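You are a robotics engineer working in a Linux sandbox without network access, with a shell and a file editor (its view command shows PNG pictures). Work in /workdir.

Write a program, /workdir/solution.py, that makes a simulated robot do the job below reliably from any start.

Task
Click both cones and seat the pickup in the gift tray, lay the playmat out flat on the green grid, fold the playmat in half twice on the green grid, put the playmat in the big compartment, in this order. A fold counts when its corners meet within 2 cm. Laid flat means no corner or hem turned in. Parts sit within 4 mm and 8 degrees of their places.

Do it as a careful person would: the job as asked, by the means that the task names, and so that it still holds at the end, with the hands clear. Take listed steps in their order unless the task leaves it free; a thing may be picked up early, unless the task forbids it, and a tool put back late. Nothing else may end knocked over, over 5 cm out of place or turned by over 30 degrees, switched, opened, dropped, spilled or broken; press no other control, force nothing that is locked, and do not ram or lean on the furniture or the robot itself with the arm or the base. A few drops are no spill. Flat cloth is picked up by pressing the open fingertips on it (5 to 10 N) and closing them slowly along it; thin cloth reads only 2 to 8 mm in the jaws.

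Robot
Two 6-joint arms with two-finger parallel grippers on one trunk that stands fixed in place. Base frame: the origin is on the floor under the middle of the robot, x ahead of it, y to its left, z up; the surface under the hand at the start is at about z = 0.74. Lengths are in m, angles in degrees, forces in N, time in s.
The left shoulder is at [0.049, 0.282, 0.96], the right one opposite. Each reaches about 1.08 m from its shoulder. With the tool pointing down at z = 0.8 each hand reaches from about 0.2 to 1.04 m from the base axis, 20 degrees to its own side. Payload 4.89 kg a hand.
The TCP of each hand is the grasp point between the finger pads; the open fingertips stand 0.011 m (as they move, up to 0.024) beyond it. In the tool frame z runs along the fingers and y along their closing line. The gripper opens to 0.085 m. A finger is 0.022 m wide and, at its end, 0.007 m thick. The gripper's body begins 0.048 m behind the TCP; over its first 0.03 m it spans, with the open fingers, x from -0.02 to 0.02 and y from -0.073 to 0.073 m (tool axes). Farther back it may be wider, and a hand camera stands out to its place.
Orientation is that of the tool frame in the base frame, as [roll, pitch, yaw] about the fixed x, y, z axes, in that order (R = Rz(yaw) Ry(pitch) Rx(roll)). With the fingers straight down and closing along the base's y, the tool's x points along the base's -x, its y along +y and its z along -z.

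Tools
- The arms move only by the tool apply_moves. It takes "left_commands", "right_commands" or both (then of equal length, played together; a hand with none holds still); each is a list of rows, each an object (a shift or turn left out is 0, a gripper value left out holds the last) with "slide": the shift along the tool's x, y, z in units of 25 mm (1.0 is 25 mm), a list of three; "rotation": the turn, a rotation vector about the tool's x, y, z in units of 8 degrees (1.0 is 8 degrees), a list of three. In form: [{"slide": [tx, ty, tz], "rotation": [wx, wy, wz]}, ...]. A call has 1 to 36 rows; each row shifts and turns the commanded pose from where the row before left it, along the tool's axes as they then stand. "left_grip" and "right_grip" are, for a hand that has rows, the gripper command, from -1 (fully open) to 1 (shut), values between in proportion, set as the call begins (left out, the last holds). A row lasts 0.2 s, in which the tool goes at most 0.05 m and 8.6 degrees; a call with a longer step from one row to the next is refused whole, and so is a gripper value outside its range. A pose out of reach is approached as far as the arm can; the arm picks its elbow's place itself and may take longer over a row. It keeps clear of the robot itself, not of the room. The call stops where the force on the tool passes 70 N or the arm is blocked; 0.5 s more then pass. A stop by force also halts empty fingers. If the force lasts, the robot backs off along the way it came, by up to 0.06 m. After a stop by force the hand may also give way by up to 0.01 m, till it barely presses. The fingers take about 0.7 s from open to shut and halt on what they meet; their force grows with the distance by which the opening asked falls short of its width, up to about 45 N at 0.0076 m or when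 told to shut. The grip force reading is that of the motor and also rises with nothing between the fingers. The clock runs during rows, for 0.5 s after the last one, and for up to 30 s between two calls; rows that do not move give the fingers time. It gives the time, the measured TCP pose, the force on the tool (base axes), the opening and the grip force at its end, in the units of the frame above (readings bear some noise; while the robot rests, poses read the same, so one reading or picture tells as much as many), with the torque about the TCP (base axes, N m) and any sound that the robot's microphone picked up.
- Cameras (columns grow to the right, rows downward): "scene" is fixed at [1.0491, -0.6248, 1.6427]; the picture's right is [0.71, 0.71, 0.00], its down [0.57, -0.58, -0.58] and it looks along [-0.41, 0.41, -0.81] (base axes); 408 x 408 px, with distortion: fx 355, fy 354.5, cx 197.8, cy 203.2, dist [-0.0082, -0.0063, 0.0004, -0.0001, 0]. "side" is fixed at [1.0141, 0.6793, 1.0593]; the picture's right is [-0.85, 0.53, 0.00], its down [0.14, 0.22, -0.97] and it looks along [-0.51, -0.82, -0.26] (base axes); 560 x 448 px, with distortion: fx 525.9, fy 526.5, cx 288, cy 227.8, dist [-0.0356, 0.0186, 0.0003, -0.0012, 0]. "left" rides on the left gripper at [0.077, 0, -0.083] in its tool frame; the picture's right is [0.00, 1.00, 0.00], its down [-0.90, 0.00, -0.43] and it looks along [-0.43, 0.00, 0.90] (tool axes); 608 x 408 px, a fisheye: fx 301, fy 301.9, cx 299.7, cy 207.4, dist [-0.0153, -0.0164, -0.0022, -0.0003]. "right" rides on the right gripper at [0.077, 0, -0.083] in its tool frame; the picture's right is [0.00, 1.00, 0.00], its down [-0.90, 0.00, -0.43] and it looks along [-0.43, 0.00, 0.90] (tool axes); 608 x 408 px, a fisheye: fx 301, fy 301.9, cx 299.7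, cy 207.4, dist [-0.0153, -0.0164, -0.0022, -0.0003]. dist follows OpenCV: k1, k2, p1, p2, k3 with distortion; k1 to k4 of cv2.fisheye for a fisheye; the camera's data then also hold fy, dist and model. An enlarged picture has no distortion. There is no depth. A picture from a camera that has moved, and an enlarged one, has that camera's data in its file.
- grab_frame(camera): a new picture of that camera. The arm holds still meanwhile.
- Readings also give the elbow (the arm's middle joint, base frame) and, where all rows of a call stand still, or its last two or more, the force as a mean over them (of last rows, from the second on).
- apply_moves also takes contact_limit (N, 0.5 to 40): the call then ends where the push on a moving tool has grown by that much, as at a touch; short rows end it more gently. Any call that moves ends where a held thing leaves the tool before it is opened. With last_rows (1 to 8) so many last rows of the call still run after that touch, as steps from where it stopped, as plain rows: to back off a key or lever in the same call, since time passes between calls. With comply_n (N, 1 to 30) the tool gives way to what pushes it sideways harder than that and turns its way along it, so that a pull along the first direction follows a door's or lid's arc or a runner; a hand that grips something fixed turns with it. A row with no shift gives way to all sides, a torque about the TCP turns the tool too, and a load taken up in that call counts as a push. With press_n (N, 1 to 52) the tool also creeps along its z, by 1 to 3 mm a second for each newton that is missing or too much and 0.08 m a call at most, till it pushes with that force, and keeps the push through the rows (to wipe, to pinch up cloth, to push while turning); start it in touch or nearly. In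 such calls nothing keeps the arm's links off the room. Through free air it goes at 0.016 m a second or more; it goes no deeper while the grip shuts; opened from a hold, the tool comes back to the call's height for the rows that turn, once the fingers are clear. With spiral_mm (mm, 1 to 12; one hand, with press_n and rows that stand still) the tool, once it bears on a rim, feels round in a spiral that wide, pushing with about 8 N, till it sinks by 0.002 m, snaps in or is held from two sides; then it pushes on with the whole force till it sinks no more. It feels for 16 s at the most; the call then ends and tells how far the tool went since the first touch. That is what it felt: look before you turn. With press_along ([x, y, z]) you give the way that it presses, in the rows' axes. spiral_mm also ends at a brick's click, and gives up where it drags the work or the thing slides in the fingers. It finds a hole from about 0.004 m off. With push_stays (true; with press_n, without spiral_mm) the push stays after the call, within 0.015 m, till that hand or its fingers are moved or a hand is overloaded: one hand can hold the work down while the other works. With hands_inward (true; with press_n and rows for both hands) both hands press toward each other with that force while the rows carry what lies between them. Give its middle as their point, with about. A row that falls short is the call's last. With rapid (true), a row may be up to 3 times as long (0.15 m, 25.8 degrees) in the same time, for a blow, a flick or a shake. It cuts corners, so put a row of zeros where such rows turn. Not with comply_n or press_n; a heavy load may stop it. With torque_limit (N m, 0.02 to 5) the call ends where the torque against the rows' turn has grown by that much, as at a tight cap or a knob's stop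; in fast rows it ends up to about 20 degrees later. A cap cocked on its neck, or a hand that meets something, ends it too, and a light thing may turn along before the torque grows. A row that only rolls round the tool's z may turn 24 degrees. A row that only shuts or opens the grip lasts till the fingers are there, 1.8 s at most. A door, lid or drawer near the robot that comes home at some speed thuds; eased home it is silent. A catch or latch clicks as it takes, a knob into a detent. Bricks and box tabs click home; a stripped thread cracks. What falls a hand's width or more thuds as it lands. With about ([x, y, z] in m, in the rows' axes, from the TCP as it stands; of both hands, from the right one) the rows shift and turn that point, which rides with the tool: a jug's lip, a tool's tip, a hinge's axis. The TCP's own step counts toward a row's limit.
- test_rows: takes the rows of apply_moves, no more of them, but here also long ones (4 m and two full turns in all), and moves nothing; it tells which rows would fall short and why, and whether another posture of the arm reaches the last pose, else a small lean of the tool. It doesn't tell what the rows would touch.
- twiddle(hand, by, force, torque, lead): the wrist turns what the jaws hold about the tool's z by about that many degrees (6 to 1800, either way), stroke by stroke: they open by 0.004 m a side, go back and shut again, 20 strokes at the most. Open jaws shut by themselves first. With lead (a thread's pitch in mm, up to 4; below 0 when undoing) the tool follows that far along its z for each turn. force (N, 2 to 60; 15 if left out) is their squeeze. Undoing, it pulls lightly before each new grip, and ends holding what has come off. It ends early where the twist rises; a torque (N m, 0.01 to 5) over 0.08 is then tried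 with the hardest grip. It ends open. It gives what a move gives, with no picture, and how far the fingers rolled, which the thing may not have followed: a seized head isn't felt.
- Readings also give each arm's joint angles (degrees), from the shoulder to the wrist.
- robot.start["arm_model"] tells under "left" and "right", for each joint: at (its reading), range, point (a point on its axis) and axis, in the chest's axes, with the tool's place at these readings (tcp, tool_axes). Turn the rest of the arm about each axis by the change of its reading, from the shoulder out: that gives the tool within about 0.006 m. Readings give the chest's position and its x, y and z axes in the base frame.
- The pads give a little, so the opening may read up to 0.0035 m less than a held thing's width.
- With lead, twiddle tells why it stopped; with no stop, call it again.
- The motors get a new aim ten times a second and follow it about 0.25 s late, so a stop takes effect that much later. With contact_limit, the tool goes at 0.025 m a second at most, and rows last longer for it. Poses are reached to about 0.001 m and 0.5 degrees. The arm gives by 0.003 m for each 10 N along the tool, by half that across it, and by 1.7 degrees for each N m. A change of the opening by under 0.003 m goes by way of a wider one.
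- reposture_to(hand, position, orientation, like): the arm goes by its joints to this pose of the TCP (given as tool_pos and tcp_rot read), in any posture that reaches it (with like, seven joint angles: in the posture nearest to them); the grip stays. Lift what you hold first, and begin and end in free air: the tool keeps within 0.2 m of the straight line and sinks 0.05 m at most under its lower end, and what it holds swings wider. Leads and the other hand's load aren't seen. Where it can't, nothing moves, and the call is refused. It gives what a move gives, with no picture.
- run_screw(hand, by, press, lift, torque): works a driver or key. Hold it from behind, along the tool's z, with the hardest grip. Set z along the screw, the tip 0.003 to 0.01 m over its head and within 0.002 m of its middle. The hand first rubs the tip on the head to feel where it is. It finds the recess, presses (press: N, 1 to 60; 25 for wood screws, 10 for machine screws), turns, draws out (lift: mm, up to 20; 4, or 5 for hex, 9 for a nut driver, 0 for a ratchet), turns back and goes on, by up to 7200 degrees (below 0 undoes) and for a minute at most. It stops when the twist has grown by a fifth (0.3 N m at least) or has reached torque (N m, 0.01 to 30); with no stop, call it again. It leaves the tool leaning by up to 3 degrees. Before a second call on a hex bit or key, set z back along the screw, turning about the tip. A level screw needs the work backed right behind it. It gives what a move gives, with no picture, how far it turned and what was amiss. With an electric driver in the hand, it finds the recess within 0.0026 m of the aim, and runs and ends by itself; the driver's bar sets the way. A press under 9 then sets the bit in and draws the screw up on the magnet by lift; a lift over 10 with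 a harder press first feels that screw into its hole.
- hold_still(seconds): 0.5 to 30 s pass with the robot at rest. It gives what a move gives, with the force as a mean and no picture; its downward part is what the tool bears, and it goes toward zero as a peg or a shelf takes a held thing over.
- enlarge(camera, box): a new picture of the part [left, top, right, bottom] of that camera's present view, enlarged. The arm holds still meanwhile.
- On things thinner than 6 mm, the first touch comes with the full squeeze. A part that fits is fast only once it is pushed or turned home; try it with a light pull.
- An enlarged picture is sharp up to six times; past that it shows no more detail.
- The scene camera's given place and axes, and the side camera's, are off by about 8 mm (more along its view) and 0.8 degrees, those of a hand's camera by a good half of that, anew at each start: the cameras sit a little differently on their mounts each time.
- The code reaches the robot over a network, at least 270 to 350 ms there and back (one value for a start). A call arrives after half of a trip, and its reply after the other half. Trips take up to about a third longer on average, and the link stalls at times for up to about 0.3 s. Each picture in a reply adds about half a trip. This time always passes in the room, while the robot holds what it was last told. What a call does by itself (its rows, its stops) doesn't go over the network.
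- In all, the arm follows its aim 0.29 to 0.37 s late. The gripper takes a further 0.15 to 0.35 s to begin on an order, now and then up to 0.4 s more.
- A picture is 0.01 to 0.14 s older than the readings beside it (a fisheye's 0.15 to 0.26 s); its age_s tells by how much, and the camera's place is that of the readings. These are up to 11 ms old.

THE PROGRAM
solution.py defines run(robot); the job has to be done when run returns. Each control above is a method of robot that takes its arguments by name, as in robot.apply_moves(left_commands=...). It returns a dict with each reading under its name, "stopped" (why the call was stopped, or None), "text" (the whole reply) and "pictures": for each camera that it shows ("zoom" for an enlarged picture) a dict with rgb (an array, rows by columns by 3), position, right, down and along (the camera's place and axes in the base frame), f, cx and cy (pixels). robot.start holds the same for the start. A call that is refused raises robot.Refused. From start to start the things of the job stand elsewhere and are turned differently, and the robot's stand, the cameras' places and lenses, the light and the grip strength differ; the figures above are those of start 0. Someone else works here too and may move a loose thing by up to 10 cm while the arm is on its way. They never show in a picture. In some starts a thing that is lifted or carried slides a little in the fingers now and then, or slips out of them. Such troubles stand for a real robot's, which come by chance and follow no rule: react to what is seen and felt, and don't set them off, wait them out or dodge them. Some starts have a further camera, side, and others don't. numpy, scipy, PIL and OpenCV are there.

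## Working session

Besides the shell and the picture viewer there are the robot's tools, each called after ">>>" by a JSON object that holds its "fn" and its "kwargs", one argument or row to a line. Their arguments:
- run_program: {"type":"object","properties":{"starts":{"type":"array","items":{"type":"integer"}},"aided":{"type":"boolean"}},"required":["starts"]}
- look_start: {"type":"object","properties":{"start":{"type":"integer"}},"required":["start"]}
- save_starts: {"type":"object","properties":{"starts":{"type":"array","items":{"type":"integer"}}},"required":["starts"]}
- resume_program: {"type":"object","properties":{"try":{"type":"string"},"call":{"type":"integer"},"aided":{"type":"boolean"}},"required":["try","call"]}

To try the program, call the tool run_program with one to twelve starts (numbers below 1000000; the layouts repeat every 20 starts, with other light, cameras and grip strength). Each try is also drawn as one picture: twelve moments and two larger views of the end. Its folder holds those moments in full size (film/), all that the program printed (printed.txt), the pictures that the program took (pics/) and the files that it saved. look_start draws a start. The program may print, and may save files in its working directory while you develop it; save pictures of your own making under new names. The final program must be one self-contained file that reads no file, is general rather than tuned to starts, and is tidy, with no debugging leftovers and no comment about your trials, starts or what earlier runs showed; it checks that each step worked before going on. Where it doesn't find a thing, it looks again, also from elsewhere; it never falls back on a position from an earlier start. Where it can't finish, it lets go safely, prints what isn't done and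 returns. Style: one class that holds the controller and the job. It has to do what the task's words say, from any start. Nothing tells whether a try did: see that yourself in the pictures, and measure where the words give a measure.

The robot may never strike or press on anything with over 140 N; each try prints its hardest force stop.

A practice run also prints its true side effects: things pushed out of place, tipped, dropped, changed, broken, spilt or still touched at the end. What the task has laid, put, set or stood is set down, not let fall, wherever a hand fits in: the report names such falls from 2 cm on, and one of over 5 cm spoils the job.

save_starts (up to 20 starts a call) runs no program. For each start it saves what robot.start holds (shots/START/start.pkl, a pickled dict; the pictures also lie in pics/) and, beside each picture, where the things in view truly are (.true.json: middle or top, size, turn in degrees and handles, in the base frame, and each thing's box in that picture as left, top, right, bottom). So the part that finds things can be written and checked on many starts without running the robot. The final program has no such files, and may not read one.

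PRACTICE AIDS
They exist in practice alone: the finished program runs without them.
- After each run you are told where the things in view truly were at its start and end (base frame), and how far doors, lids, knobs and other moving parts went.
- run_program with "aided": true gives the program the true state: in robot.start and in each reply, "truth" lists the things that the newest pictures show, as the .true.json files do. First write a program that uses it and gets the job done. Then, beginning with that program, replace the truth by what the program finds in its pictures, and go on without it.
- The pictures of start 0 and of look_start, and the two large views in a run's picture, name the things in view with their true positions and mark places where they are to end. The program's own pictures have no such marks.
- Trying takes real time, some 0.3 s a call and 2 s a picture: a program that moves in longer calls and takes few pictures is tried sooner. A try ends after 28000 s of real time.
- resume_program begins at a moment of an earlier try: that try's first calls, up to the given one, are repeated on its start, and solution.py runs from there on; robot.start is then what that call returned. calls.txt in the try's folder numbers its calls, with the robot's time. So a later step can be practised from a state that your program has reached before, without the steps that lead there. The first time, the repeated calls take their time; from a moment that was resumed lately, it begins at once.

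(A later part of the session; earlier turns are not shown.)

```bash
cd /workdir; cat src/e_matview.py src/f_mat.py
```

```text
    # ------------------------------------------------------ seeing the playmat

    def chart(self, pics, level=TABLE + 0.002):
        """A map of the grid and its surroundings, each spot from the nearest camera that sees it: points and masks."""
        points = lattice(np.r_[self.grid[:2], 0], GRID + 0.24, MAP_STEP)
        spots = at_height(points, level)
        blind = np.array([sample(pic, ~pic['hidden'], spots) < 1 for pic in pics])
        best = np.argmin(10 * blind + [norm(spots - pic['position']) for pic in pics], 0)
        rgb = np.take_along_axis(np.array([sample(pic, pic['rgb'], spots) for pic in pics]), best[None, ..., None], 0)[0]
        image = {'hsv': cv2.cvtColor(cv2.GaussianBlur(rgb, (0, 0), 0.7), cv2.COLOR_RGB2HSV)}
        seen = ~blind.all(0)
        on_grid = outside(self.grid, GRID, points) < -0.003
        saturation, value = image['hsv'][..., 1], image['hsv'][..., 2]
        bare = colour(image, 'teal') | (~on_grid & (saturation < 0.12) & (value > 0.62))
        lime = cleaned(colour(image, 'lime') & seen, 1)
        road = cleaned(colour(image, 'road') & (saturation < 0.35) & ~bare & seen, 2)
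        cloth = lime | cleaned(on_grid & seen & ~bare, 3) | (road & grown(lime, 55) & (value > 0.3))
        found = [patch for patch in patches(~cleaned(~cloth, 2), 1, 4000) if (patch & lime).sum() > 1500]
        cloth = ndimage.binary_fill_holes(found[0]) if found else np.zeros_like(cloth)
        chart = {'points': points, 'rgb': rgb, 'seen': seen, 'bare': bare & seen, 'cloth': cloth, 'lime': lime & cloth, 'road': road & cloth}
        if not found:
            return None
        chart['rim'] = rim_of(chart, cloth)
        chart['border'] = ndimage.distance_transform_edt(~(cloth & ~grown(lime, 3) & shrunk(cloth, 3))) * MAP_STEP - 0.003
        return chart

    def scan(self):
        """Looks at the grid from above with both hands."""
        x, y = self.grid[:2]
        return self.chart(self.sweep([(x - 0.04, y + 0.13, y - 0.13, TABLE + 0.33, 0)]))

    def mat_corners(self, chart):
        """The mat's corners that lie open, in the order of the rim: tip, index on the rim, and the hems' directions on and back."""
        rim = chart['rim']
        ahead, behind = np.roll(rim, -15, 0) - rim, np.roll(rim, 15, 0) - rim
        angles = np.degrees(np.arctan2(cross(ahead, behind), (ahead * behind).sum(1))) % 360
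        corners = []
        for k in np.flatnonzero((angles == ndimage.minimum_filter1d(angles, 41, mode='wrap')) & (angles < 140)):
            hems = [rim[(k + sense * np.arange(12, 46)) % len(rim)] for sense in (1, -1)]
            ways = [bearing(hem[-10:].mean(0) - hem[:10].mean(0)) for hem in hems]
            span = (ways[1] - ways[0]) % 360
            inside = rim[k] + np.array([[r * heading(ways[0] + share * span) for share in np.linspace(0.2, 0.8, 7)]
                                        for r in np.linspace(0.008, 0.04, 9)])
            around = rim[k] + np.array([[0.012 * heading(ways[0] + span / 2 + a) for a in range(100, 261, 20)]])
            if 50 < span < 125 and read(chart, 'lime', inside).mean() > 0.93 and read(chart, 'bare', around).mean() > 0.6:
                corners.append({'tip': rim[k], 'index': k, 'ways': ways})
        return corners

    def box_of(self, chart):
        """Middle and turn (x along the long side), and size, of the least rectangle round the cloth."""
        middle, size, yaw = cv2.minAreaRect(chart['points'][chart['cloth']].astype(np.float32))
        return np.array([*middle, wrap(yaw + 90 * (size[0] < size[1]), 180)]), np.array(sorted(size, reverse=True))

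    def chord(self, chart, point, way):
        """Middle and length of the cloth along a line, as the mean of a band 1 cm wide."""
        along = np.arange(-0.25, 0.25, MAP_STEP)
        lines = point + np.linspace(-0.005, 0.005, 5)[:, None, None] * heading(way + 90) + along[:, None] * heading(way)
        ends = np.mean([along[np.flatnonzero(line)[[0, -1]]] if line.any() else (0, 0) for line in read(chart, 'cloth', lines)], 0)
        return point + ends.mean() * heading(way), ends[1] - ends[0]

    def tips(self, chart, frame, size):
        """The rim's points that stand out farthest toward the corners of a rectangle."""
        ways = rectangle(np.r_[0, 0, frame[2]], (1, 1))
        return chart['rim'][(chart['rim'] @ ways.T).argmax(0)]

    def flatness(self, chart):
        """For a mat that lies open as a whole: its frame, and how wide its green border shows at the corners and at the least."""
        frame, size = self.box_of(chart)
        area = chart['cloth'].sum() * MAP_STEP ** 2 / MAT.prod()
        tips = self.tips(chart, frame, size)
        widths = read(chart, 'border', tips), read(chart, 'border', chart['rim']).min()
        self.log('flatness', frame.round(3), size.round(3), round(area, 3), widths[0].round(3), round(widths[1], 3))
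        if np.abs(size - MAT).max() > 0.03 or area < 0.9:
            return None
        return frame, tips, *widths

    # ---------------------------------------------------- handling the playmat

    def pinch(self, goals, opening, force):
        """Presses the open fingertips on the cloth at these poses (hand -> pose) and shuts them; tells whether all hold it."""
        above = {hand: pose(p, TABLE + tip_length(opening) + 0.014, p[3]) for hand, p in goals.items()}
        self.move({hand: self.route(hand, p, TABLE + 0.09) for hand, p in above.items()}, grips=dict.fromkeys(goals, opening), speed=0.18, settle=2)
        if self.reading['stopped'] or any(norm(self.aim[hand][:3] - p[:3]) > 0.012 for hand, p in above.items()):
            return False
        self.move({hand: [p - [0, 0, 0.013, 0, 0, 0]] for hand, p in above.items()}, speed=0.05, press_n=force, settle=2)
        for hand in goals: self.say('pressed', hand)
        self.rest(goals, grip=0, press_n=force)
        for hand in goals: self.say('shut', hand)
        return self.holds(goals)

    def holds(self, hands):
        return all(self.width(hand) > 0.0008 for hand in hands)

    def release(self, hands, opening=0.04):
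        self.rest(hands, grip=opening)
        self.move({hand: [self.raised(hand, 0.07)] for hand in hands}, speed=0.15)

    def carrying(self, grips, middle, way, half, height):
        """Poses for hands that hold cloth on a line across a direction, with the fingertips at this height over the table.

        grips gives for each hand its side of the middle (1 is to the left) and its yaw from that direction.
        """
        return {hand: self.eased(hand, pose(middle + side * half * heading(way + 90), TABLE + SHUT_TIP + height, way + yaw))
                for hand, (side, yaw) in grips.items()}

    def laying(self, grips, end, way, half, length, drag):
        """Poses along which cloth that hangs by this length lands hem first and is drawn out flat, the hands ending at end."""
        return [self.carrying(grips, end - share * (length + drag) * heading(way), way, half, 0.008 + share * length)
                for share in (1.12, 0.75, 0.4, 0)]

    def swinging(self, grips, start, end, ways, half, height):
        """Poses that take hanging cloth from one place and direction to another."""
        count = 2 + int(abs(ways[1] - ways[0]) / 20)
        return [self.carrying(grips, middle, way, half, height) for middle, way in zip(np.linspace(start, end, count), np.linspace(*ways, count))]

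    def grip_choices(self, yaw):
        """All ways for two hands to share a line, with their jaws at this yaw from the direction across it, or half a turn on."""
        for side, left, right in itertools.product((1, -1), *[(0, -180, 180, -360, 360)] * 2):
            yield {'left': (side, yaw + left), 'right': (-side, yaw + right)}

    def turnable(self, grips, stops, half):
        """A quick test that the wrists can take a line of two hands through stops (middle, direction)."""
        return all(self.can_turn(hand, pose(middle + side * half * heading(way + 90), 0, way + yaw))
                   for middle, way in stops for hand, (side, yaw) in grips.items())

    def spot_heap(self, pics):
        """Middle and turn of the heaped mat, and its size."""
        step = 0.003
        points = lattice(np.array([0.75, 0, 0]), (0.9, 1.6), step)
        spots = at_height(points, TABLE + 0.022)
        for pic in sorted(pics, key=lambda pic: -pic['position'][1]):
            lime = cleaned(sample(pic, colour(pic, 'lime') & (pic['hsv'][..., 1] > 0.25), spots) > 0.5, 1)
            for patch in patches(lime, 16, 500)[:1]:
                if not (sample(pic, ~pic['hidden'], spots) < 1)[grown(patch, 2)].any():
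                    middle, size, yaw = cv2.minAreaRect(points[patch].astype(np.float32))
                    return np.array([*middle, wrap(yaw, 90)]), np.array(size)
        return None

    def fetch_mat(self):
        """Takes the heaped mat by a fold on the side that faces the grid, and draws it onto the grid."""
        x, y = self.grid[:2]
        near = np.array([x + 0.2, y + 0.3])
        hand = 'left'
        for _ in range(2):
            view = pose(near - [0.03, 0], TABLE + 0.22)
            while self.slack(hand, view) < 0.01:
                view[:2] += 0.02 * (self.base[hand][:2] - view[:2])
            self.travel({hand: view}, settle=1, grips={hand: OPEN})
            frame, size = self.spot_heap([self.look(hand)])
            self.log('heap', frame.round(3), size.round(3))
            near = frame[:2]
        at = frame[:2] + turned((0, -0.066), frame[2])
        goal = self.eased(hand, pose(at, TABLE + 0.045, frame[2] + 90))
        self.travel({hand: self.eased(hand, pose(at, TABLE + 0.09, frame[2] + 90))}, TABLE + 0.09, grips={hand: 0.05}, settle=1)
        self.go(hand, goal, speed=0.1)
        self.say('heap', hand)
        self.rest([hand], grip=0.001)
        self.say('heap', hand)
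        self.tow(hand, frame[2] - 90)

    def tow(self, hand, way):
        """Draws the mat that one hand holds over the grid toward the robot, so that its far end trails out open."""
        x, y = self.grid[:2]
        y = np.clip(0, y - 0.04, y + 0.04)
        at, yaw = self.aim[hand][:2], self.aim[hand][3]
        turn = wrap(180 - way)
        stops = [(at, 0.08, 0), (at + 0.08 * heading(way), 0.17, 0), ((x + 0.14, y + 0.07), 0.18, 0.3), ((x + 0.04, y + 0.01), 0.18, 0.65),
                 ((x - 0.07, y), 0.15, 0.95), ((x - 0.16, y), 0.07, 1), ((x - 0.175, y), 0.02, 1)]
        self.go(hand, *[self.eased(hand, pose(xy, TABLE + SHUT_TIP + height, yaw + share * turn)) for xy, height, share in stops], speed=0.15)
        self.say('towed', hand)
        self.release([hand], 0.06)

    def hem_hold(self, chart, corner, sense):
        """Where to pinch a hem beside a corner, and the direction along which the jaws close there."""
        hem = chart['rim'][(corner['index'] + sense * np.arange(HEM_HOLD - 20, HEM_HOLD + 21)) % len(chart['rim'])]
        way = bearing(sense * (hem[-8:].mean(0) - hem[:8].mean(0)))
        return hem.mean(0) + 0.009 * heading(way + 90), way

    def bed(self, way):
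        """Where the middle of the open mat is to lie when it is laid in this direction."""
        return self.grid[:2] + ((0, -0.02) if way % 180 == 0 else (-0.03, -0.02))

    def plan_spread(self, chart):
        """The best way to take the mat by a hem between two open corners and lay it out; None if there is none."""
        corners, rim, plans = self.mat_corners(chart), chart['rim'], []
        for first, second in zip(corners, corners[1:] + corners[:1]):
            between = rim[(first['index'] + np.arange((second['index'] - first['index']) % len(rim))) % len(rim)]
            if not 0.12 < len(between) * MAP_STEP < 0.40 or (read(chart, 'border', between) > 0.01).mean() < 0.7:
                continue
            holds = {-1: self.hem_hold(chart, first, 1), 1: self.hem_hold(chart, second, -1)}
            way = bearing(holds[1][0] - holds[-1][0]) - 90
            plans += [(abs(turn) + 40 * (abs(wrap(way + turn)) > 45), holds, way, way + turn)
                      for turn in wrap(np.array([0, 90, -90, 180]) - way) if abs(turn) < 125]
        for _, holds, way, final in sorted(plans, key=lambda plan: plan[0]):
            middle, half = (holds[1][0] + holds[-1][0]) / 2, 0.072
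            end = self.bed(round(final)) + (MAT[0] / 2 - 0.012) * heading(final)
            for grips in self.grip_choices(0):
                goals = {hand: pose(holds[side][0], TABLE + SHUT_TIP, way + yaw + wrap(holds[side][1] - 90 - way)) for hand, (side, yaw) in grips.items()}
                if not self.turnable(grips, [(middle, way), (end, final)], 0.1) or min(self.margin([{hand: p}]) for hand, p in goals.items()) < 0:
                    continue
                lay = self.laying(grips, end, final, 0.1, MAT[0] - 0.02, 0.05 if round(final) % 360 else 0.06)
                start = (lay[0]['left'][:2] + lay[0]['right'][:2]) / 2
                lift = [self.carrying(grips, middle, way, half, 0.08), self.carrying(grips, middle - 0.06 * heading(way), way, half, 0.24)]
                lift += self.swinging(grips, middle - 0.1 * heading(way), start, (way, final), half, 0.385)[1:]
                leant = leaning(goals['left'], bearing(goals['right'][:2] - goals['left'][:2]), 35) + [0, 0, 0.012, 0, 0, 0]
                together = self.clearance(goals) > 0.005
                if self.margin(lift + lay + ([] if together else [{'left': leant, 'right': goals['right']}])) > 0:
                    return {'goals': goals, 'leant': None if together else leant, 'grips': grips, 'lift': lift, 'start': start, 'end': end, 'way': final}
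        return None

    def spread(self, plan):
        """Takes the mat by a hem with both hands, lets it hang, draws the hem taut and lays the mat out."""
        goals, grips, way = plan['goals'], plan['grips'], plan['way']
        if plan['leant'] is None:
            held = self.pinch(goals, 0.04, 7)
        else:
            held = self.pinch({'left': goals['left']}, 0.04, 7) and self.go('left', self.raised('left', 0.01), plan['leant'], speed=0.08)
            held = held and self.pinch({'right': goals['right']}, 0.04, 7)
        if not held:
            self.release(HANDS)
            return
        self.follow(plan['lift'], speed=0.18, settle=2)
        self.follow([self.carrying(grips, plan['start'], way, 0.135, 0.385)], contact_limit=3)
        half = norm(self.aim['left'][:2] - self.aim['right'][:2]) / 2 - 0.002
        for hand in HANDS: self.say('stretched %.3f' % half, hand)
        self.peek('hang')
        length = MAT[0] if half < 0.113 else MAT[1]
        end = plan['end'] - (MAT[0] - length) / 2 * heading(way)
        self.follow(self.laying(grips, end, way, half, length - 0.02, 0.05 if round(way) % 360 else 0.06), speed=0.15)
        self.peek('laid')
        self.unpinch(grips, way, 0.04)

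    def unpinch(self, grips, way, opening):
        """Opens the fingers while they rest on the cloth and moves the hands apart, which smooths the pleats out."""
        self.move({hand: [self.raised(hand, -0.006)] for hand in HANDS}, speed=0.04, press_n=2, settle=1)
        self.rest(HANDS, grip=opening, press_n=2)
        self.peek('opened')
        self.move({hand: [self.aim[hand] + np.r_[side * 0.45 * opening * heading(way + 90), 0, 0, 0, 0]] for hand, (side, _) in grips.items()},
                  speed=0.04, press_n=2)
        for hand in HANDS: self.say('smoothed', hand)
        self.move({hand: [self.raised(hand, 0.07)] for hand in HANDS}, speed=0.15)

    def fold_line(self, chart, way, insets):
        """The two points, to the left and right of a direction and so far inside the rim, that halve the cloth along it."""
        middle, width = self.chord(chart, chart['points'][chart['cloth']].mean(0), way + 90)
        points = {}
        for side, inset in insets.items():
            across = side * heading(way + 90)
            halving, _ = self.chord(chart, middle + (width / 2 - 0.03) * across, way)
            centre, span = self.chord(chart, halving, way + 90)
            points[side] = centre + (span / 2 - inset) * across
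        return points

    def plan_fold(self, points, length, finals):
        """A way to lift the cloth by two points of its middle line and lay it down doubled.

        finals lists the choices, best first, of the direction to lay it in and the place where the hands end.
        """
        middle, half = (points[1] + points[-1]) / 2, norm(points[1] - points[-1]) / 2
        across = bearing(points[1] - points[-1]) - 90
        for final, end in finals:
            for flip in (1, -1):
                way = final - wrap(final - across - (0 if flip == 1 else 180))
                if abs(final - way) > 115:
                    continue
                options = []
                for grips in self.grip_choices(90):
                    if self.turnable(grips, [(middle, way), (end, final)], half):
                        lay = self.laying(grips, end, final, half, length, 0.035)
                        start = (lay[0]['left'][:2] + lay[0]['right'][:2]) / 2
                        steps = [self.carrying(grips, middle, way, half, 0)] + self.swinging(grips, middle, start, (way, final), half, 0.008 + 1.12 * length) + lay[1:]
                        options.append((min(self.margin(steps), 0.01), -max(norm(p[4:]) for step in steps for p in step.values()), len(options), grips, steps))
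                for margin, _, _, grips, steps in sorted(options, reverse=True):
                    if margin > 0 and not any(p[4:].any() for p in steps[0].values()):
                        return steps
        return None

    def fold(self, chart, first):
        """Folds the cloth across its long side."""
        x, y = self.grid[:2]
        if first:
            finals = [(way, np.array([x - 0.045, y + shift]) + 0.085 * heading(way)) for shift in (-0.02, 0.04, -0.08) for way in (-90, 90)]
        else:
            finals = [(way, np.array([x - 0.03, y + shift]) + 0.07 * heading(way)) for shift in (-0.02, 0.04, -0.08) for way in (0, 180)]
        length, insets = (MAT[0] / 2 - 0.02, {1: 0.015, -1: 0.015}) if first else (MAT[1] / 2 - 0.02, {1: 0.017, -1: 0.017})
        points = self.fold_line(chart, self.box_of(chart)[0][2], insets)
        steps = self.plan_fold(points, length, finals)
        require(steps, 'the playmat lies out of reach for folding')
        self.travel({hand: self.eased(hand, p + [0, 0, 0.17, 0, 0, 0]) for hand, p in steps[0].items()}, settle=2, grips=dict.fromkeys(HANDS, 0.045))
        close = self.chart([self.look(hand) for hand in HANDS], TABLE + (0.002 if first else 0.005))
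        again = self.fold_line(close, self.box_of(chart)[0][2], insets)
        self.log('fold line', points, again)
        self.note('line', close, marks=again.values())
        steps = self.plan_fold(again, length, finals)
        held = self.pinch(steps[0], 0.045 if first else 0.05, 7 if first else 10)
        require(held, 'no hold')
        self.follow(steps[1:2], speed=0.12)
        self.peek('hang')
        self.follow(steps[2:], speed=0.11)
        self.peek('laid')
        self.release(HANDS)
```

```bash
cd /workdir; cat src/c_survey.py src/d_parts.py
```

```text
    # ---------------------------------------------------------------- survey

    def find_grid(self, pics):
        """Middle and turn of the green grid, from its colour."""
        points = lattice(np.array([0.7, 0, 0]), (1.0, 1.6), 0.004)
        green = np.any([sample(pic, colour(pic, 'teal'), at_height(points, TABLE)) > 0.5 for pic in pics], 0)
        found = patches(grown(shrunk(green, 2), 2), 6, 2000)
        if not found:
            return None
        middle, size, yaw = cv2.minAreaRect(points[found[0]].astype(np.float32))
        if abs(wrap(yaw, 180)) > 45:
            size, yaw = size[::-1], yaw + 90
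        return np.array([*middle, wrap(yaw, 180)]) if np.abs(size - GRID).max() < 0.04 else None

    def grid_marks(self, pic):
        """Points on the grid's inner lines, as rows of: pixel, the grid axis across the line, the line's offset."""
        step = 0.0005
        points = at_height(lattice(self.grid, GRID, step), TABLE)
        green = shrunk(sample(pic, colour(pic, 'teal'), points) > 0.5, 6)
        light = np.log(sample(pic, pic['rgb'].sum(-1), points) + 0.05)
        marks = []
        for axis, cells in enumerate(GRID_CELLS):
            flip = (lambda a: a.swapaxes(0, axis))
            ridge, usable, where = -ndimage.gaussian_filter(flip(light), (2, 5), order=(2, 0)), flip(green), flip(points)
            for line, j in itertools.product(range(1, cells), range(30, ridge.shape[1] - 30, 24)):
                first = round((len(ridge) - 1) * line / cells) - 36
                profile = ridge[first:first + 73, j]
                i = int(np.argmax(profile))
                if usable[first:first + 73, j].all() and 0 < i < 72 and profile[i] > 5 * np.median(np.abs(profile)):
                    a, b, c = profile[i - 1:i + 2]
                    p, q = where[first + i, j], where[first + i + 1, j]
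                    marks.append([*project(pic, p + (q - p) * (a - c) / (a - 2 * b + c) / 2), axis,
                                  (line / cells - 0.5) * GRID[axis]])
        return np.array(marks).reshape(-1, 4)

    def calibrate(self, pics):
        """Finds both cameras' true mounts and the grid's place, such that all views agree on the grid's lines."""
        marks = [self.grid_marks(pic) for pic in pics]

        def misfit(x):
            errors = [x[:12] / np.tile([0.004] * 3 + [0.008] * 3, 2) * 0.3]
            for pic, m in zip(pics, marks):
                view = self.mounted(pic, x[6 * HANDS.index(pic['hand']):][:6])
                local = turned(on_plane(view, m[:, :2]) - x[12:14], -x[14] * 100)
                errors.append((np.where(m[:, 2] == 0, local[:, 0], local[:, 1]) - m[:, 3]) * 1000)
            return np.concatenate(errors)

        fit = least_squares(misfit, np.r_[np.zeros(12), self.grid / [1, 1, 100]], loss='soft_l1', f_scale=0.3, x_scale=0.01)
        self.mount = {'left': fit.x[:6], 'right': fit.x[6:12]}
        self.grid = fit.x[12:] * [1, 1, 100]
        self.log('calib', [len(m) for m in marks], np.median(np.abs(fit.fun)).round(3), (fit.x[:12] * 1000).round(1), self.grid.round(4))
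        good = [pic['hand'] for pic, m in zip(pics, marks) if len(m) > 40]
        return np.median(np.abs(fit.fun)) < 0.5 and all(good.count(hand) >= 3 for hand in HANDS)

    def sweep(self, stops):
        """Pictures from both hands at each stop (x, the left hand's y, the right hand's y, z, the left hand's yaw)."""
        pics = []
        for x, left, right, z, yaw in stops:
            goals = {'left': pose((x, left), z, yaw), 'right': pose((x, right), z, -yaw)}
            for hand, goal in goals.items():
                while self.slack(hand, goal) < 0.01:
                    goal[:2] += 0.02 * (self.base[hand][:2] - goal[:2])
            self.travel(goals, settle=1, grips=dict.fromkeys(HANDS, OPEN))
            pics += [self.look(hand) for hand in HANDS]
        return pics

    def survey(self):
        """Finds the grid, calibrates the cameras on it, and finds the gift tray and the parts."""
        pics = self.set_up_cameras()
        for stop in [(0.52, 0.25, -0.25, TABLE + 0.36, 0), (0.65, 0.2, -0.2, TABLE + 0.36, 0), None]:
            self.grid = self.find_grid(pics)
            if self.grid is not None:
                break
            require(stop, 'the green grid was not found')
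            pics += self.sweep([stop])
        x, y = self.grid[:2]
        for stops in ([(x, y + 0.17, y - 0.17, TABLE + 0.22, -75), (x - 0.12, y + 0.28, y - 0.24, TABLE + 0.33, 0),
                       (x + 0.02, y + 0.2, y - 0.2, TABLE + 0.22, 40)],
                      [(x - 0.05, y + 0.36, y + 0.02, TABLE + 0.25, -30), (x - 0.05, y - 0.02, y - 0.36, TABLE + 0.25, -30)]):
            pics += self.sweep(stops)
            calibrated = self.calibrate(pics)
            if calibrated:
                break
        require(calibrated, 'the hand cameras could not be calibrated on the grid')
        return [self.mounted(pic, self.mount[pic['hand']]) for pic in pics]

    def search(self, find):
        """Looks over the table from more and more places till find(pictures) gives something."""
        x, y = self.grid[:2]
        pics = []
        for stop in [(x - 0.08, y + 0.22, y - 0.22, TABLE + 0.33, 0), (x - 0.1, y + 0.45, y - 0.45, TABLE + 0.3, 0),
                     (x + 0.08, y + 0.2, y - 0.2, TABLE + 0.25, 0), (x, y + 0.3, y - 0.3, TABLE + 0.25, -70)]:
            pics += self.sweep([stop])
            found = find(pics)
            if found is not None:
                return found
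        return None

    def spot_tray(self, pics):
        """Middle and turn of the gift tray from its blue outline; its -y end is the one with the white insert."""
        fits = []
        for pic in pics:
            for body in patches(colour(pic, 'blue') & ~pic['hidden'], 1, 1500)[:2]:
                mask = ndimage.binary_propagation(body, np.ones((3, 3)), (body | colour(pic, 'bluish')) & ~shrunk(pic['hidden'], 1))
                middle, size, yaw = cv2.minAreaRect(on_plane(pic, outline(mask), TABLE + 0.02).astype(np.float32))
                if min(size) < 0.18 or max(size) > 0.45:
                    continue
                for start in (yaw, yaw + 90):
                    place, turn, misfit = fit_outline(pic, [(mask, TRAY_BOX)], at_height(middle, TABLE), spin(start), (0, 1, 5), 0.001)
                    frame = np.array([*place[:2], yaw_of(turn)])
                    ends = [sample(pic, mask, at_height(lattice(np.r_[self.in_tray((0, y), frame), frame[2]], (0.2, 0.04), 0.005), INSERT_TOP)).mean()
                            for y in (INSERT_Y, -INSERT_Y)]
                    if abs(ends[0] - ends[1]) > 0.4:
                        fits.append((misfit, frame + [0, 0, 180 * (ends[0] > ends[1])]))
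        misfit, frame = min(fits, key=lambda fit: fit[0], default=(1, None))
        return frame if misfit < 0.005 else None

    def in_tray(self, local, frame=None):
        frame = self.tray if frame is None else frame
        return frame[:2] + turned(local, frame[2])

    def fit_insert(self, pic, frame):
        """Refines the tray's frame on the seams and the inner edge of the white insert; None if they don't show."""
        step, inner = 0.00025, INSERT_Y + INSERT_DEPTH / 2
        across = np.arange(-0.006, 0.006, step)
        probes = [((side * POCKET[0] / 2, INSERT_Y + y), 0) for side in (-1, 1) for y in (-0.028, -0.025, -0.022, 0.022, 0.026, 0.03, 0.034)]
        probes += [((x, inner), 1) for x in np.arange(-0.1, 0.101, 0.01)]
        hits = []
        for local, axis in probes:
            line = local + across[:, None] * np.eye(2)[axis]
            strip = line[:, None] + np.linspace(-0.001, 0.001, 5)[:, None] * np.eye(2)[1 - axis]
            red = np.log(sample(pic, pic['rgb'][..., 0], at_height(self.in_tray(strip, frame), INSERT_TOP)).mean(1) + 0.05)
            signal = ndimage.gaussian_filter1d(red, 2, order=2 - axis, mode='nearest') * (-1 if axis else 1)
            i = int(np.argmax(signal))
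            if 3 < i < len(line) - 4 and red[:4].min() > math.log(0.3) and signal[i] > (0.04 if axis else 0.004) and (axis or red[-4:].min() > math.log(0.3)):
                hits.append((self.in_tray(line[i], frame), axis, local[axis]))
        axes = [axis for _, axis, _ in hits]
        if axes.count(0) < 4 or axes.count(1) < 6:
            return None

        def misfit(x):
            return [(turned(point - x[:2], -x[2])[axis] - offset) * 1000 for point, axis, offset in hits]

        fit = least_squares(misfit, frame, loss='cauchy', f_scale=0.3, x_scale=[0.001, 0.001, 0.3])
        agree = np.abs(fit.fun) < 0.6
        self.log('insert', fit.x.round(4), axes.count(0), axes.count(1), agree.mean().round(2))
        return fit.x if all(agree[np.array(axes) == axis].sum() >= 4 for axis in (0, 1)) and agree.mean() > 0.6 else None

    def part_masks(self, pic, kind, scale):
        """Patches of a picture that may be a cone or the pickup, as lists of masks; scale is in pixels a metre."""
        if kind == 'cone':
            lime = grown(colour(pic, 'lime') & (pic['hsv'][..., 1] > 0.3), 0.004 * scale)
            masks = patches(colour(pic, 'orange'), 0.012 * scale, 8e-5 * scale ** 2)
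            return [[m] for m in masks if (m & lime).sum() < 0.5 * m.sum() and np.median(pic['hsv'][m][:, 0]) > 12]
        blue, yellow = colour(pic, 'blue'), colour(pic, 'yellow')
        roofs = patches(shrunk(yellow, 1) & grown(blue, 0.012 * scale), 0.002 * scale, 5e-5 * scale ** 2)
        bodies = patches(blue | yellow, 0.004 * scale, 5e-4 * scale ** 2)
        return [[body, grown(roof, 2) & yellow] for roof in roofs for body in bodies if (body & roof).any()]

    def fit_part(self, pic, kind, masks, level=TABLE, free_height=False):
        """Place, turn and misfit of a cone or the pickup that stands upright at about this level."""
        middle, size, yaw = cv2.minAreaRect(on_plane(pic, outline(masks[0]), level + 0.012).astype(np.float32))
        if max(size) > 0.12:
            return at_height(middle, level), spin(0), 1.0
        free = (0, 1, 2) if free_height else (0, 1)
        if kind == 'cone':
            return fit_outline(pic, [(masks[0], CONE)], at_height(middle, level), spin(0), free)
        yaw += 90 * (size[0] < size[1])
        return min((fit_outline(pic, list(zip(masks, (PICKUP, ROOF))), at_height(middle, level), spin(start), free + (5,))
                    for start in (yaw, yaw + 180)), key=lambda fit: fit[2])

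    def spot_parts(self, pics, kind):
        """Upright cones or pickups on the table, best seen first, as (x, y, yaw)."""
        sightings = []
        for pic in pics:
            scale = pic['focus'][0] / (pic['position'][2] - TABLE) * 0.7
            for masks in self.part_masks(pic, kind, scale):
                place, turn, misfit = self.fit_part(pic, kind, masks)
                slant = norm(place[:2] - pic['position'][:2]) / (pic['position'][2] - TABLE)
                if misfit < 0.003 and slant < 1.3 and -0.25 < place[0] - self.grid[0] < 0.4:
                    sightings.append((misfit + 0.001 * slant, np.array([*place[:2], yaw_of(turn)])))
        found = []
        for score, frame in sorted(sightings, key=lambda s: s[0]):
            if all(norm(frame[:2] - other[:2]) > 0.024 for other in found):
                found.append(frame)
                self.log('spot', kind, frame.round(3), round(score, 4))
        return found

    # ------------------------------------------------------- cones and pickup

    def hover(self, hand, xy, yaw=0.0, z=TABLE + 0.12, grip=OPEN):
        self.travel({hand: pose(xy, z, yaw)}, settle=2, grips={hand: grip})

    def reaches(self, hand, xy):
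        return self.slack(hand, pose(xy, TABLE + 0.16)) > 0.004

    def free_grid(self, pics):
        """Points on the grid and how far each is from whatever stands on it, or from its edge."""
        step = 0.004
        points = lattice(self.grid, GRID + 4 * step, step)
        bare = np.any([sample(pic, colour(pic, 'teal'), at_height(points, TABLE)) > 0.5 for pic in pics], 0)
        bare = ndimage.binary_closing(bare) & (outside(self.grid, GRID, points) < 0)
        return points, ndimage.distance_transform_edt(bare) * step

    def see_part(self, hand, kind, near, levels=(TABLE, TABLE + TOY_TRAY_FLOOR)):
        """Place and turn of the upright part closest to near, and the enlarged picture; None if there is none."""
        pic = self.zoom(hand, at_height(near, levels[0] + 0.01), 0.06)
        scale = pic['focus'][0] / (pic['position'][2] - levels[0])
        found = []
        for masks in self.part_masks(pic, kind, scale)[:3]:
            place, turn, misfit = self.fit_part(pic, kind, masks, levels[0], free_height=True)
            level = min(levels, key=lambda z: abs(z + 0.0005 - place[2]))
            self.log('see', kind, place.round(4), round(yaw_of(turn), 1), round(misfit, 5))
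            if misfit < 0.0008 and abs(level - place[2]) < 0.004:
                found.append(self.fit_part(pic, kind, masks, level)[:2])
        return (*min(found, key=lambda fit: norm(fit[0][:2] - near[:2])), pic) if found else None

    def cone_yaw(self, pic, place):
        """The turn of the hand that keeps its fingers best clear of what stands round a cone."""
        hue, saturation, value = np.moveaxis(pic['hsv'], -1, 0)
        taken = ~colour(pic, 'teal') & ((saturation > 0.3) | (value < 0.55 * np.percentile(value, 90)))
        taken &= ~grown(silhouette(pic, place + CONE), 8) & ~pic['hidden']

        def cost(yaw):
            fingers = [lattice(np.r_[place[:2] + turned((0, y), yaw), yaw], (0.034, 0.03), 0.002) for y in (-0.03, 0.03)]
            return sample(pic, taken, at_height(np.vstack(fingers), place[2] + 0.02)).mean() + abs(yaw) / 2000

        return min(range(-90, 91, 15), key=cost)

    def pickup_yaws(self, hand, place, turn):
        """The hand's turn for taking the pickup, and the pickup's turn in the pocket: bonnet to the tray's -x if the wrist allows."""
        options = []
        for flip, reverse in itertools.product((0, 180), (180, 0)):
            take, put = wrap(yaw_of(turn) + flip), wrap(self.tray[2] + reverse + flip)
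            fits = self.can_turn(hand, pose(place, 0, take)) and self.can_turn(hand, pose(self.slot(0), 0, put))
            options.append((not fits, reverse == 0, abs(take) + abs(put), take, self.tray[2] + reverse))
        return min(options)[3:]

    def grasp(self, hand, kind, near):
        """Takes the part that stands near a point; gives its place and turn in the tool frame, or None."""
        yaw = 0
        for _ in range(4):
            self.hover(hand, near, yaw)
            seen = self.see_part(hand, kind, near)
            if seen is None or not self.reaches(hand, seen[0]):
                return None
            place, turn, pic = seen
            wanted = self.cone_yaw(pic, place) if kind == 'cone' else self.pickup_yaws(hand, place, turn)[0]
            if norm(place[:2] - near[:2]) < 0.012 and abs(wanted - yaw) < 35:
                break
            near, yaw = place, wanted
        width, opening = (0.014, 0.04) if kind == 'cone' else (0.029, 0.05)
        goal = pose(place, place[2] + 0.013 + tip_length(width), wanted)
        self.go(hand, goal + [0, 0, 0.035, 0, 0, 0], grip=opening, speed=0.15, settle=2)
        self.go(hand, goal, contact_limit=5, settle=1)
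        if not self.reading['stopped']:
            self.rest([hand], grip=0)
        self.say('grasp', hand)
        now = self.measured(hand)
        if abs(self.width(hand) - width) > 0.004:
            self.let_go(hand, opening)
            return None
        back = attitude(now).inv()
        self.go(hand, self.raised(hand, 0.05), speed=0.12, settle=1)
        return self.see_held(hand, kind, (back.apply(place - now[:3]), back * (turn if kind == 'pickup' else spin(wanted)), self.width(hand)))

    def let_go(self, hand, opening):
        self.rest([hand], grip=opening)
        self.go(hand, self.raised(hand, 0.07), speed=0.15)

    def see_held(self, hand, kind, held):
        """How the part now sits in the jaws (place and turn in the tool frame, opening); None if it is gone."""
        if self.width(hand) < 0.005:
            return None
        now = self.measured(hand)
        tool = attitude(now)
        place, turn = now[:3] + tool.apply(held[0]), tool * held[1]
        if kind == 'cone':
            place += turn.apply([0, 0, (self.width(hand) - held[2]) / CONE_TAPER])
        pic = self.zoom(hand, place + [0, 0, 0.012], 0.03 if kind == 'cone' else 0.045)
        if kind == 'cone':
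            shapes = [(colour(pic, 'shaded orange'), CONE)]
        else:
            shapes = [(colour(pic, 'blue') | colour(pic, 'yellow'), PICKUP), (colour(pic, 'yellow'), ROOF)]
        for margin in (50, 14):
            near = grown(silhouette(pic, place + turn.apply(shapes[0][1])), margin) & ~shrunk(pic['hidden'], 3)
            cut = [(grown(shrunk(mask & near, 2), 2), model) for mask, model in shapes]
            if min(mask.sum() for mask, _ in cut) < 300:
                return None
            place, turn, misfit = fit_outline(pic, cut, place, turn, (0, 1, 4), 0.0002)
        new = tool.inv().apply(place - now[:3]), tool.inv() * turn, self.width(hand)
        self.log('held', held[0].round(4), new[0].round(4), (held[1].inv() * new[1]).as_rotvec(degrees=True).round(1), round(misfit, 5))
        return new

    def holding_at(self, held, xy, z, yaw):
        """The hand pose that brings the held part to this place and turn; a lean of a few degrees is left as it is."""
        goal = pose_of(np.zeros(3), spin(yaw) * held[1].inv())
        if norm(goal[4:]) < 3:
            goal[4:] = 0
        goal[:3] = at_height(xy, z) - attitude(goal).apply(held[0])
        return goal

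    def held_yaw(self, hand, held):
        return yaw_of(attitude(self.aim[hand]) * held[1])

    def slot(self, x):
        return self.in_tray((x, INSERT_Y))

    def see_insert(self, hand):
        """Renews the tray's frame from close by; if the tray has been moved, finds it anew and says False."""
        frame = self.fit_insert(self.zoom(hand, at_height(self.slot(0), INSERT_TOP), 0.12), self.tray)
        if frame is not None:
            self.tray = frame
            return True
        back = self.aim[hand][:2] + 0.15 * (self.base[hand][:2] - self.aim[hand][:2])
        self.travel({hand: pose(back, TABLE + 0.27, self.aim[hand][3])}, settle=1)
        frame = self.spot_tray([self.look(hand)])
        if frame is not None:
            self.tray = frame
        return False

    def line_up(self, hand, kind, held, x, yaw, height):
        """Brings the held part to this height over its slot, by sight of both; gives how it is held, or None."""
        for _ in range(4):
            self.travel({hand: self.holding_at(held, self.slot(x), INSERT_TOP + 0.045, yaw())}, TABLE + 0.125, settle=2)
            before = self.slot(x)
            if self.width(hand) < 0.005:
                return None
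            if self.see_insert(hand) and norm(self.slot(x) - before) < 0.015:
                break
        else:
            require(False, 'the insert of the gift tray could not be made out')
        self.go(hand, self.holding_at(held, self.slot(x), INSERT_TOP + height + 0.008, yaw()), speed=0.1, settle=2)
        held = self.see_held(hand, kind, held)
        if held is not None:
            self.home_in(hand, self.holding_at(held, self.slot(x), INSERT_TOP + height, yaw()))
        return held

    def sunk(self, hand, held):
        """How far the held part's foot is below the top of the insert."""
        now = self.measured(hand)
        return INSERT_TOP - now[2] - attitude(now).apply(held[0])[2]

    def click_cone(self, hand, held, x):
        """Pushes the held cone onto its peg; tells whether it clicked."""
        yaw = float(np.clip(self.held_yaw(hand, held), -20, 20))
        for _ in range(3):
            held = self.line_up(hand, 'cone', held, x, lambda: yaw, PEG_HEIGHT + 0.003)
            if held is None:
                return False
            self.feel_down(hand, PEG_HEIGHT + 0.007, force=6, speed=0.012)
            self.say('touch %.4f' % self.sunk(hand, held), hand)
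            if not self.heard('snap') and self.sunk(hand, held) < -0.005:
                self.rest([hand], 3, press_n=12, spiral_mm=4)
                self.say('spiral %.4f' % self.sunk(hand, held), hand)
            for force in (16, 28):
                if not self.heard('snap') and self.sunk(hand, held) > -0.007:
                    self.rest([hand], 3, press_n=force)
                    self.say('press %.4f' % self.sunk(hand, held), hand)
            if self.heard('snap') or self.sunk(hand, held) > -0.001:
                self.let_go(hand, 0.04)
                return True
            self.go(hand, self.raised(hand, 0.03), speed=0.06)
        self.set_down(hand, held, self.free_spot())
        return False

    def seat_pickup(self, hand, held):
        """Lowers the held pickup into its pocket; tells whether it went in."""
        reverse = min((180, 0), key=lambda r: (not self.can_turn(hand, self.holding_at(held, self.slot(0), 0, self.tray[2] + r)), -r))
        for _ in range(3):
            held = self.line_up(hand, 'pickup', held, 0, lambda: self.tray[2] + reverse, 0.003)
            if held is None:
                return False
            self.feel_down(hand, POCKET_DEPTH + 0.006, force=3, speed=0.012)
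            self.say('touch %.4f' % self.sunk(hand, held), hand)
            if self.sunk(hand, held) > POCKET_DEPTH / 2:
                self.let_go(hand, 0.045)
                return True
            self.go(hand, self.raised(hand, 0.03), speed=0.06)
        self.set_down(hand, held, self.free_spot())
        return False

    def is_seated(self, hand, kind, x):
        """Looks whether a part sits in its slot."""
        level = INSERT_TOP - (POCKET_DEPTH if kind == 'pickup' else 0)
        self.hover(hand, self.slot(x), self.aim[hand][3], TABLE + 0.15)
        self.see_insert(hand)
        seen = self.see_part(hand, kind, self.slot(x), (level,))
        if seen is None:
            return False
        askew = abs(wrap(yaw_of(seen[1]) - self.tray[2], 180)) if kind == 'pickup' else 0
        self.log('seated', kind, (seen[0][:2] - self.slot(x)).round(4), round(askew, 1))
        return norm(seen[0][:2] - self.slot(x)) < 0.0035 and askew < 6

    def free_spot(self):
        """A bare place on the grid that both hands reach."""
        points, room = self.room
        points, room = points[::4, ::4].reshape(-1, 2), room[::4, ::4].ravel()
        room = np.minimum(room, outside(self.tray, TRAY, points))
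        usable = [k for k in np.argsort(-room) if all(self.reaches(hand, points[k] + [0.02, 0]) for hand in HANDS)]
        require(usable and room[usable[0]] > 0.04, 'there is no free place to set a part down')
        return points[usable[0]]

    def set_down(self, hand, held, xy):
        """Stands the held part on the table."""
        self.travel({hand: self.holding_at(held, xy, TABLE + 0.015, self.held_yaw(hand, held) - self.aim[hand][3])}, TABLE + 0.125, settle=1)
        self.feel_down(hand, 0.025)
        self.let_go(hand, 0.05)

    def next_part(self, kind):
        """Where the next loose part of this kind stands; looks round for it if that isn't known."""
        def loose(pics):
            self.room = self.free_grid(pics)
            return [p for p in self.spot_parts(pics, kind) if outside(self.tray, TRAY, p) > 0] or None

        if not self.loose[kind]:
            self.loose[kind] = self.search(loose)
        require(self.loose[kind], f'the {kind} was not found')
        return self.loose[kind].pop(0)

    def pack_part(self, kind, x):
        """Gets a cone or the pickup into the slot at x along the insert."""
        for _ in range(8):
            near = self.next_part(kind)
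            able = [hand for hand in HANDS[::-1] if self.reaches(hand, near)]
            require(able, f'the {kind} is out of reach')
            hand = max(able, key=lambda h: min(self.slack(h, pose(p, TABLE + 0.16)) for p in (near, self.slot(x))))
            held = self.grasp(hand, kind, near)
            if held is None:
                self.loose[kind] = []
            elif not self.reaches(hand, self.slot(x)):
                spot = self.free_spot()
                self.set_down(hand, held, spot)
                self.loose[kind].insert(0, spot)
            elif (self.click_cone(hand, held, x) if kind == 'cone' else self.seat_pickup(hand, held)) and self.is_seated(hand, kind, x):
                return
            else:
                self.loose[kind] = []
        require(False, f'the {kind} could not be put in its place')

    def pack_parts(self):
        pics = self.survey()
        self.room = self.free_grid(pics)
        self.tray = self.spot_tray(pics)
        if self.tray is None:
            self.tray = self.search(self.spot_tray)
        require(self.tray is not None, 'the gift tray was not found')
        self.loose = {kind: self.spot_parts(pics, kind) for kind in ('cone', 'pickup')}
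        for kind, x in (('cone', -PEG_X), ('cone', PEG_X), ('pickup', 0)):
            self.pack_part(kind, x)
```

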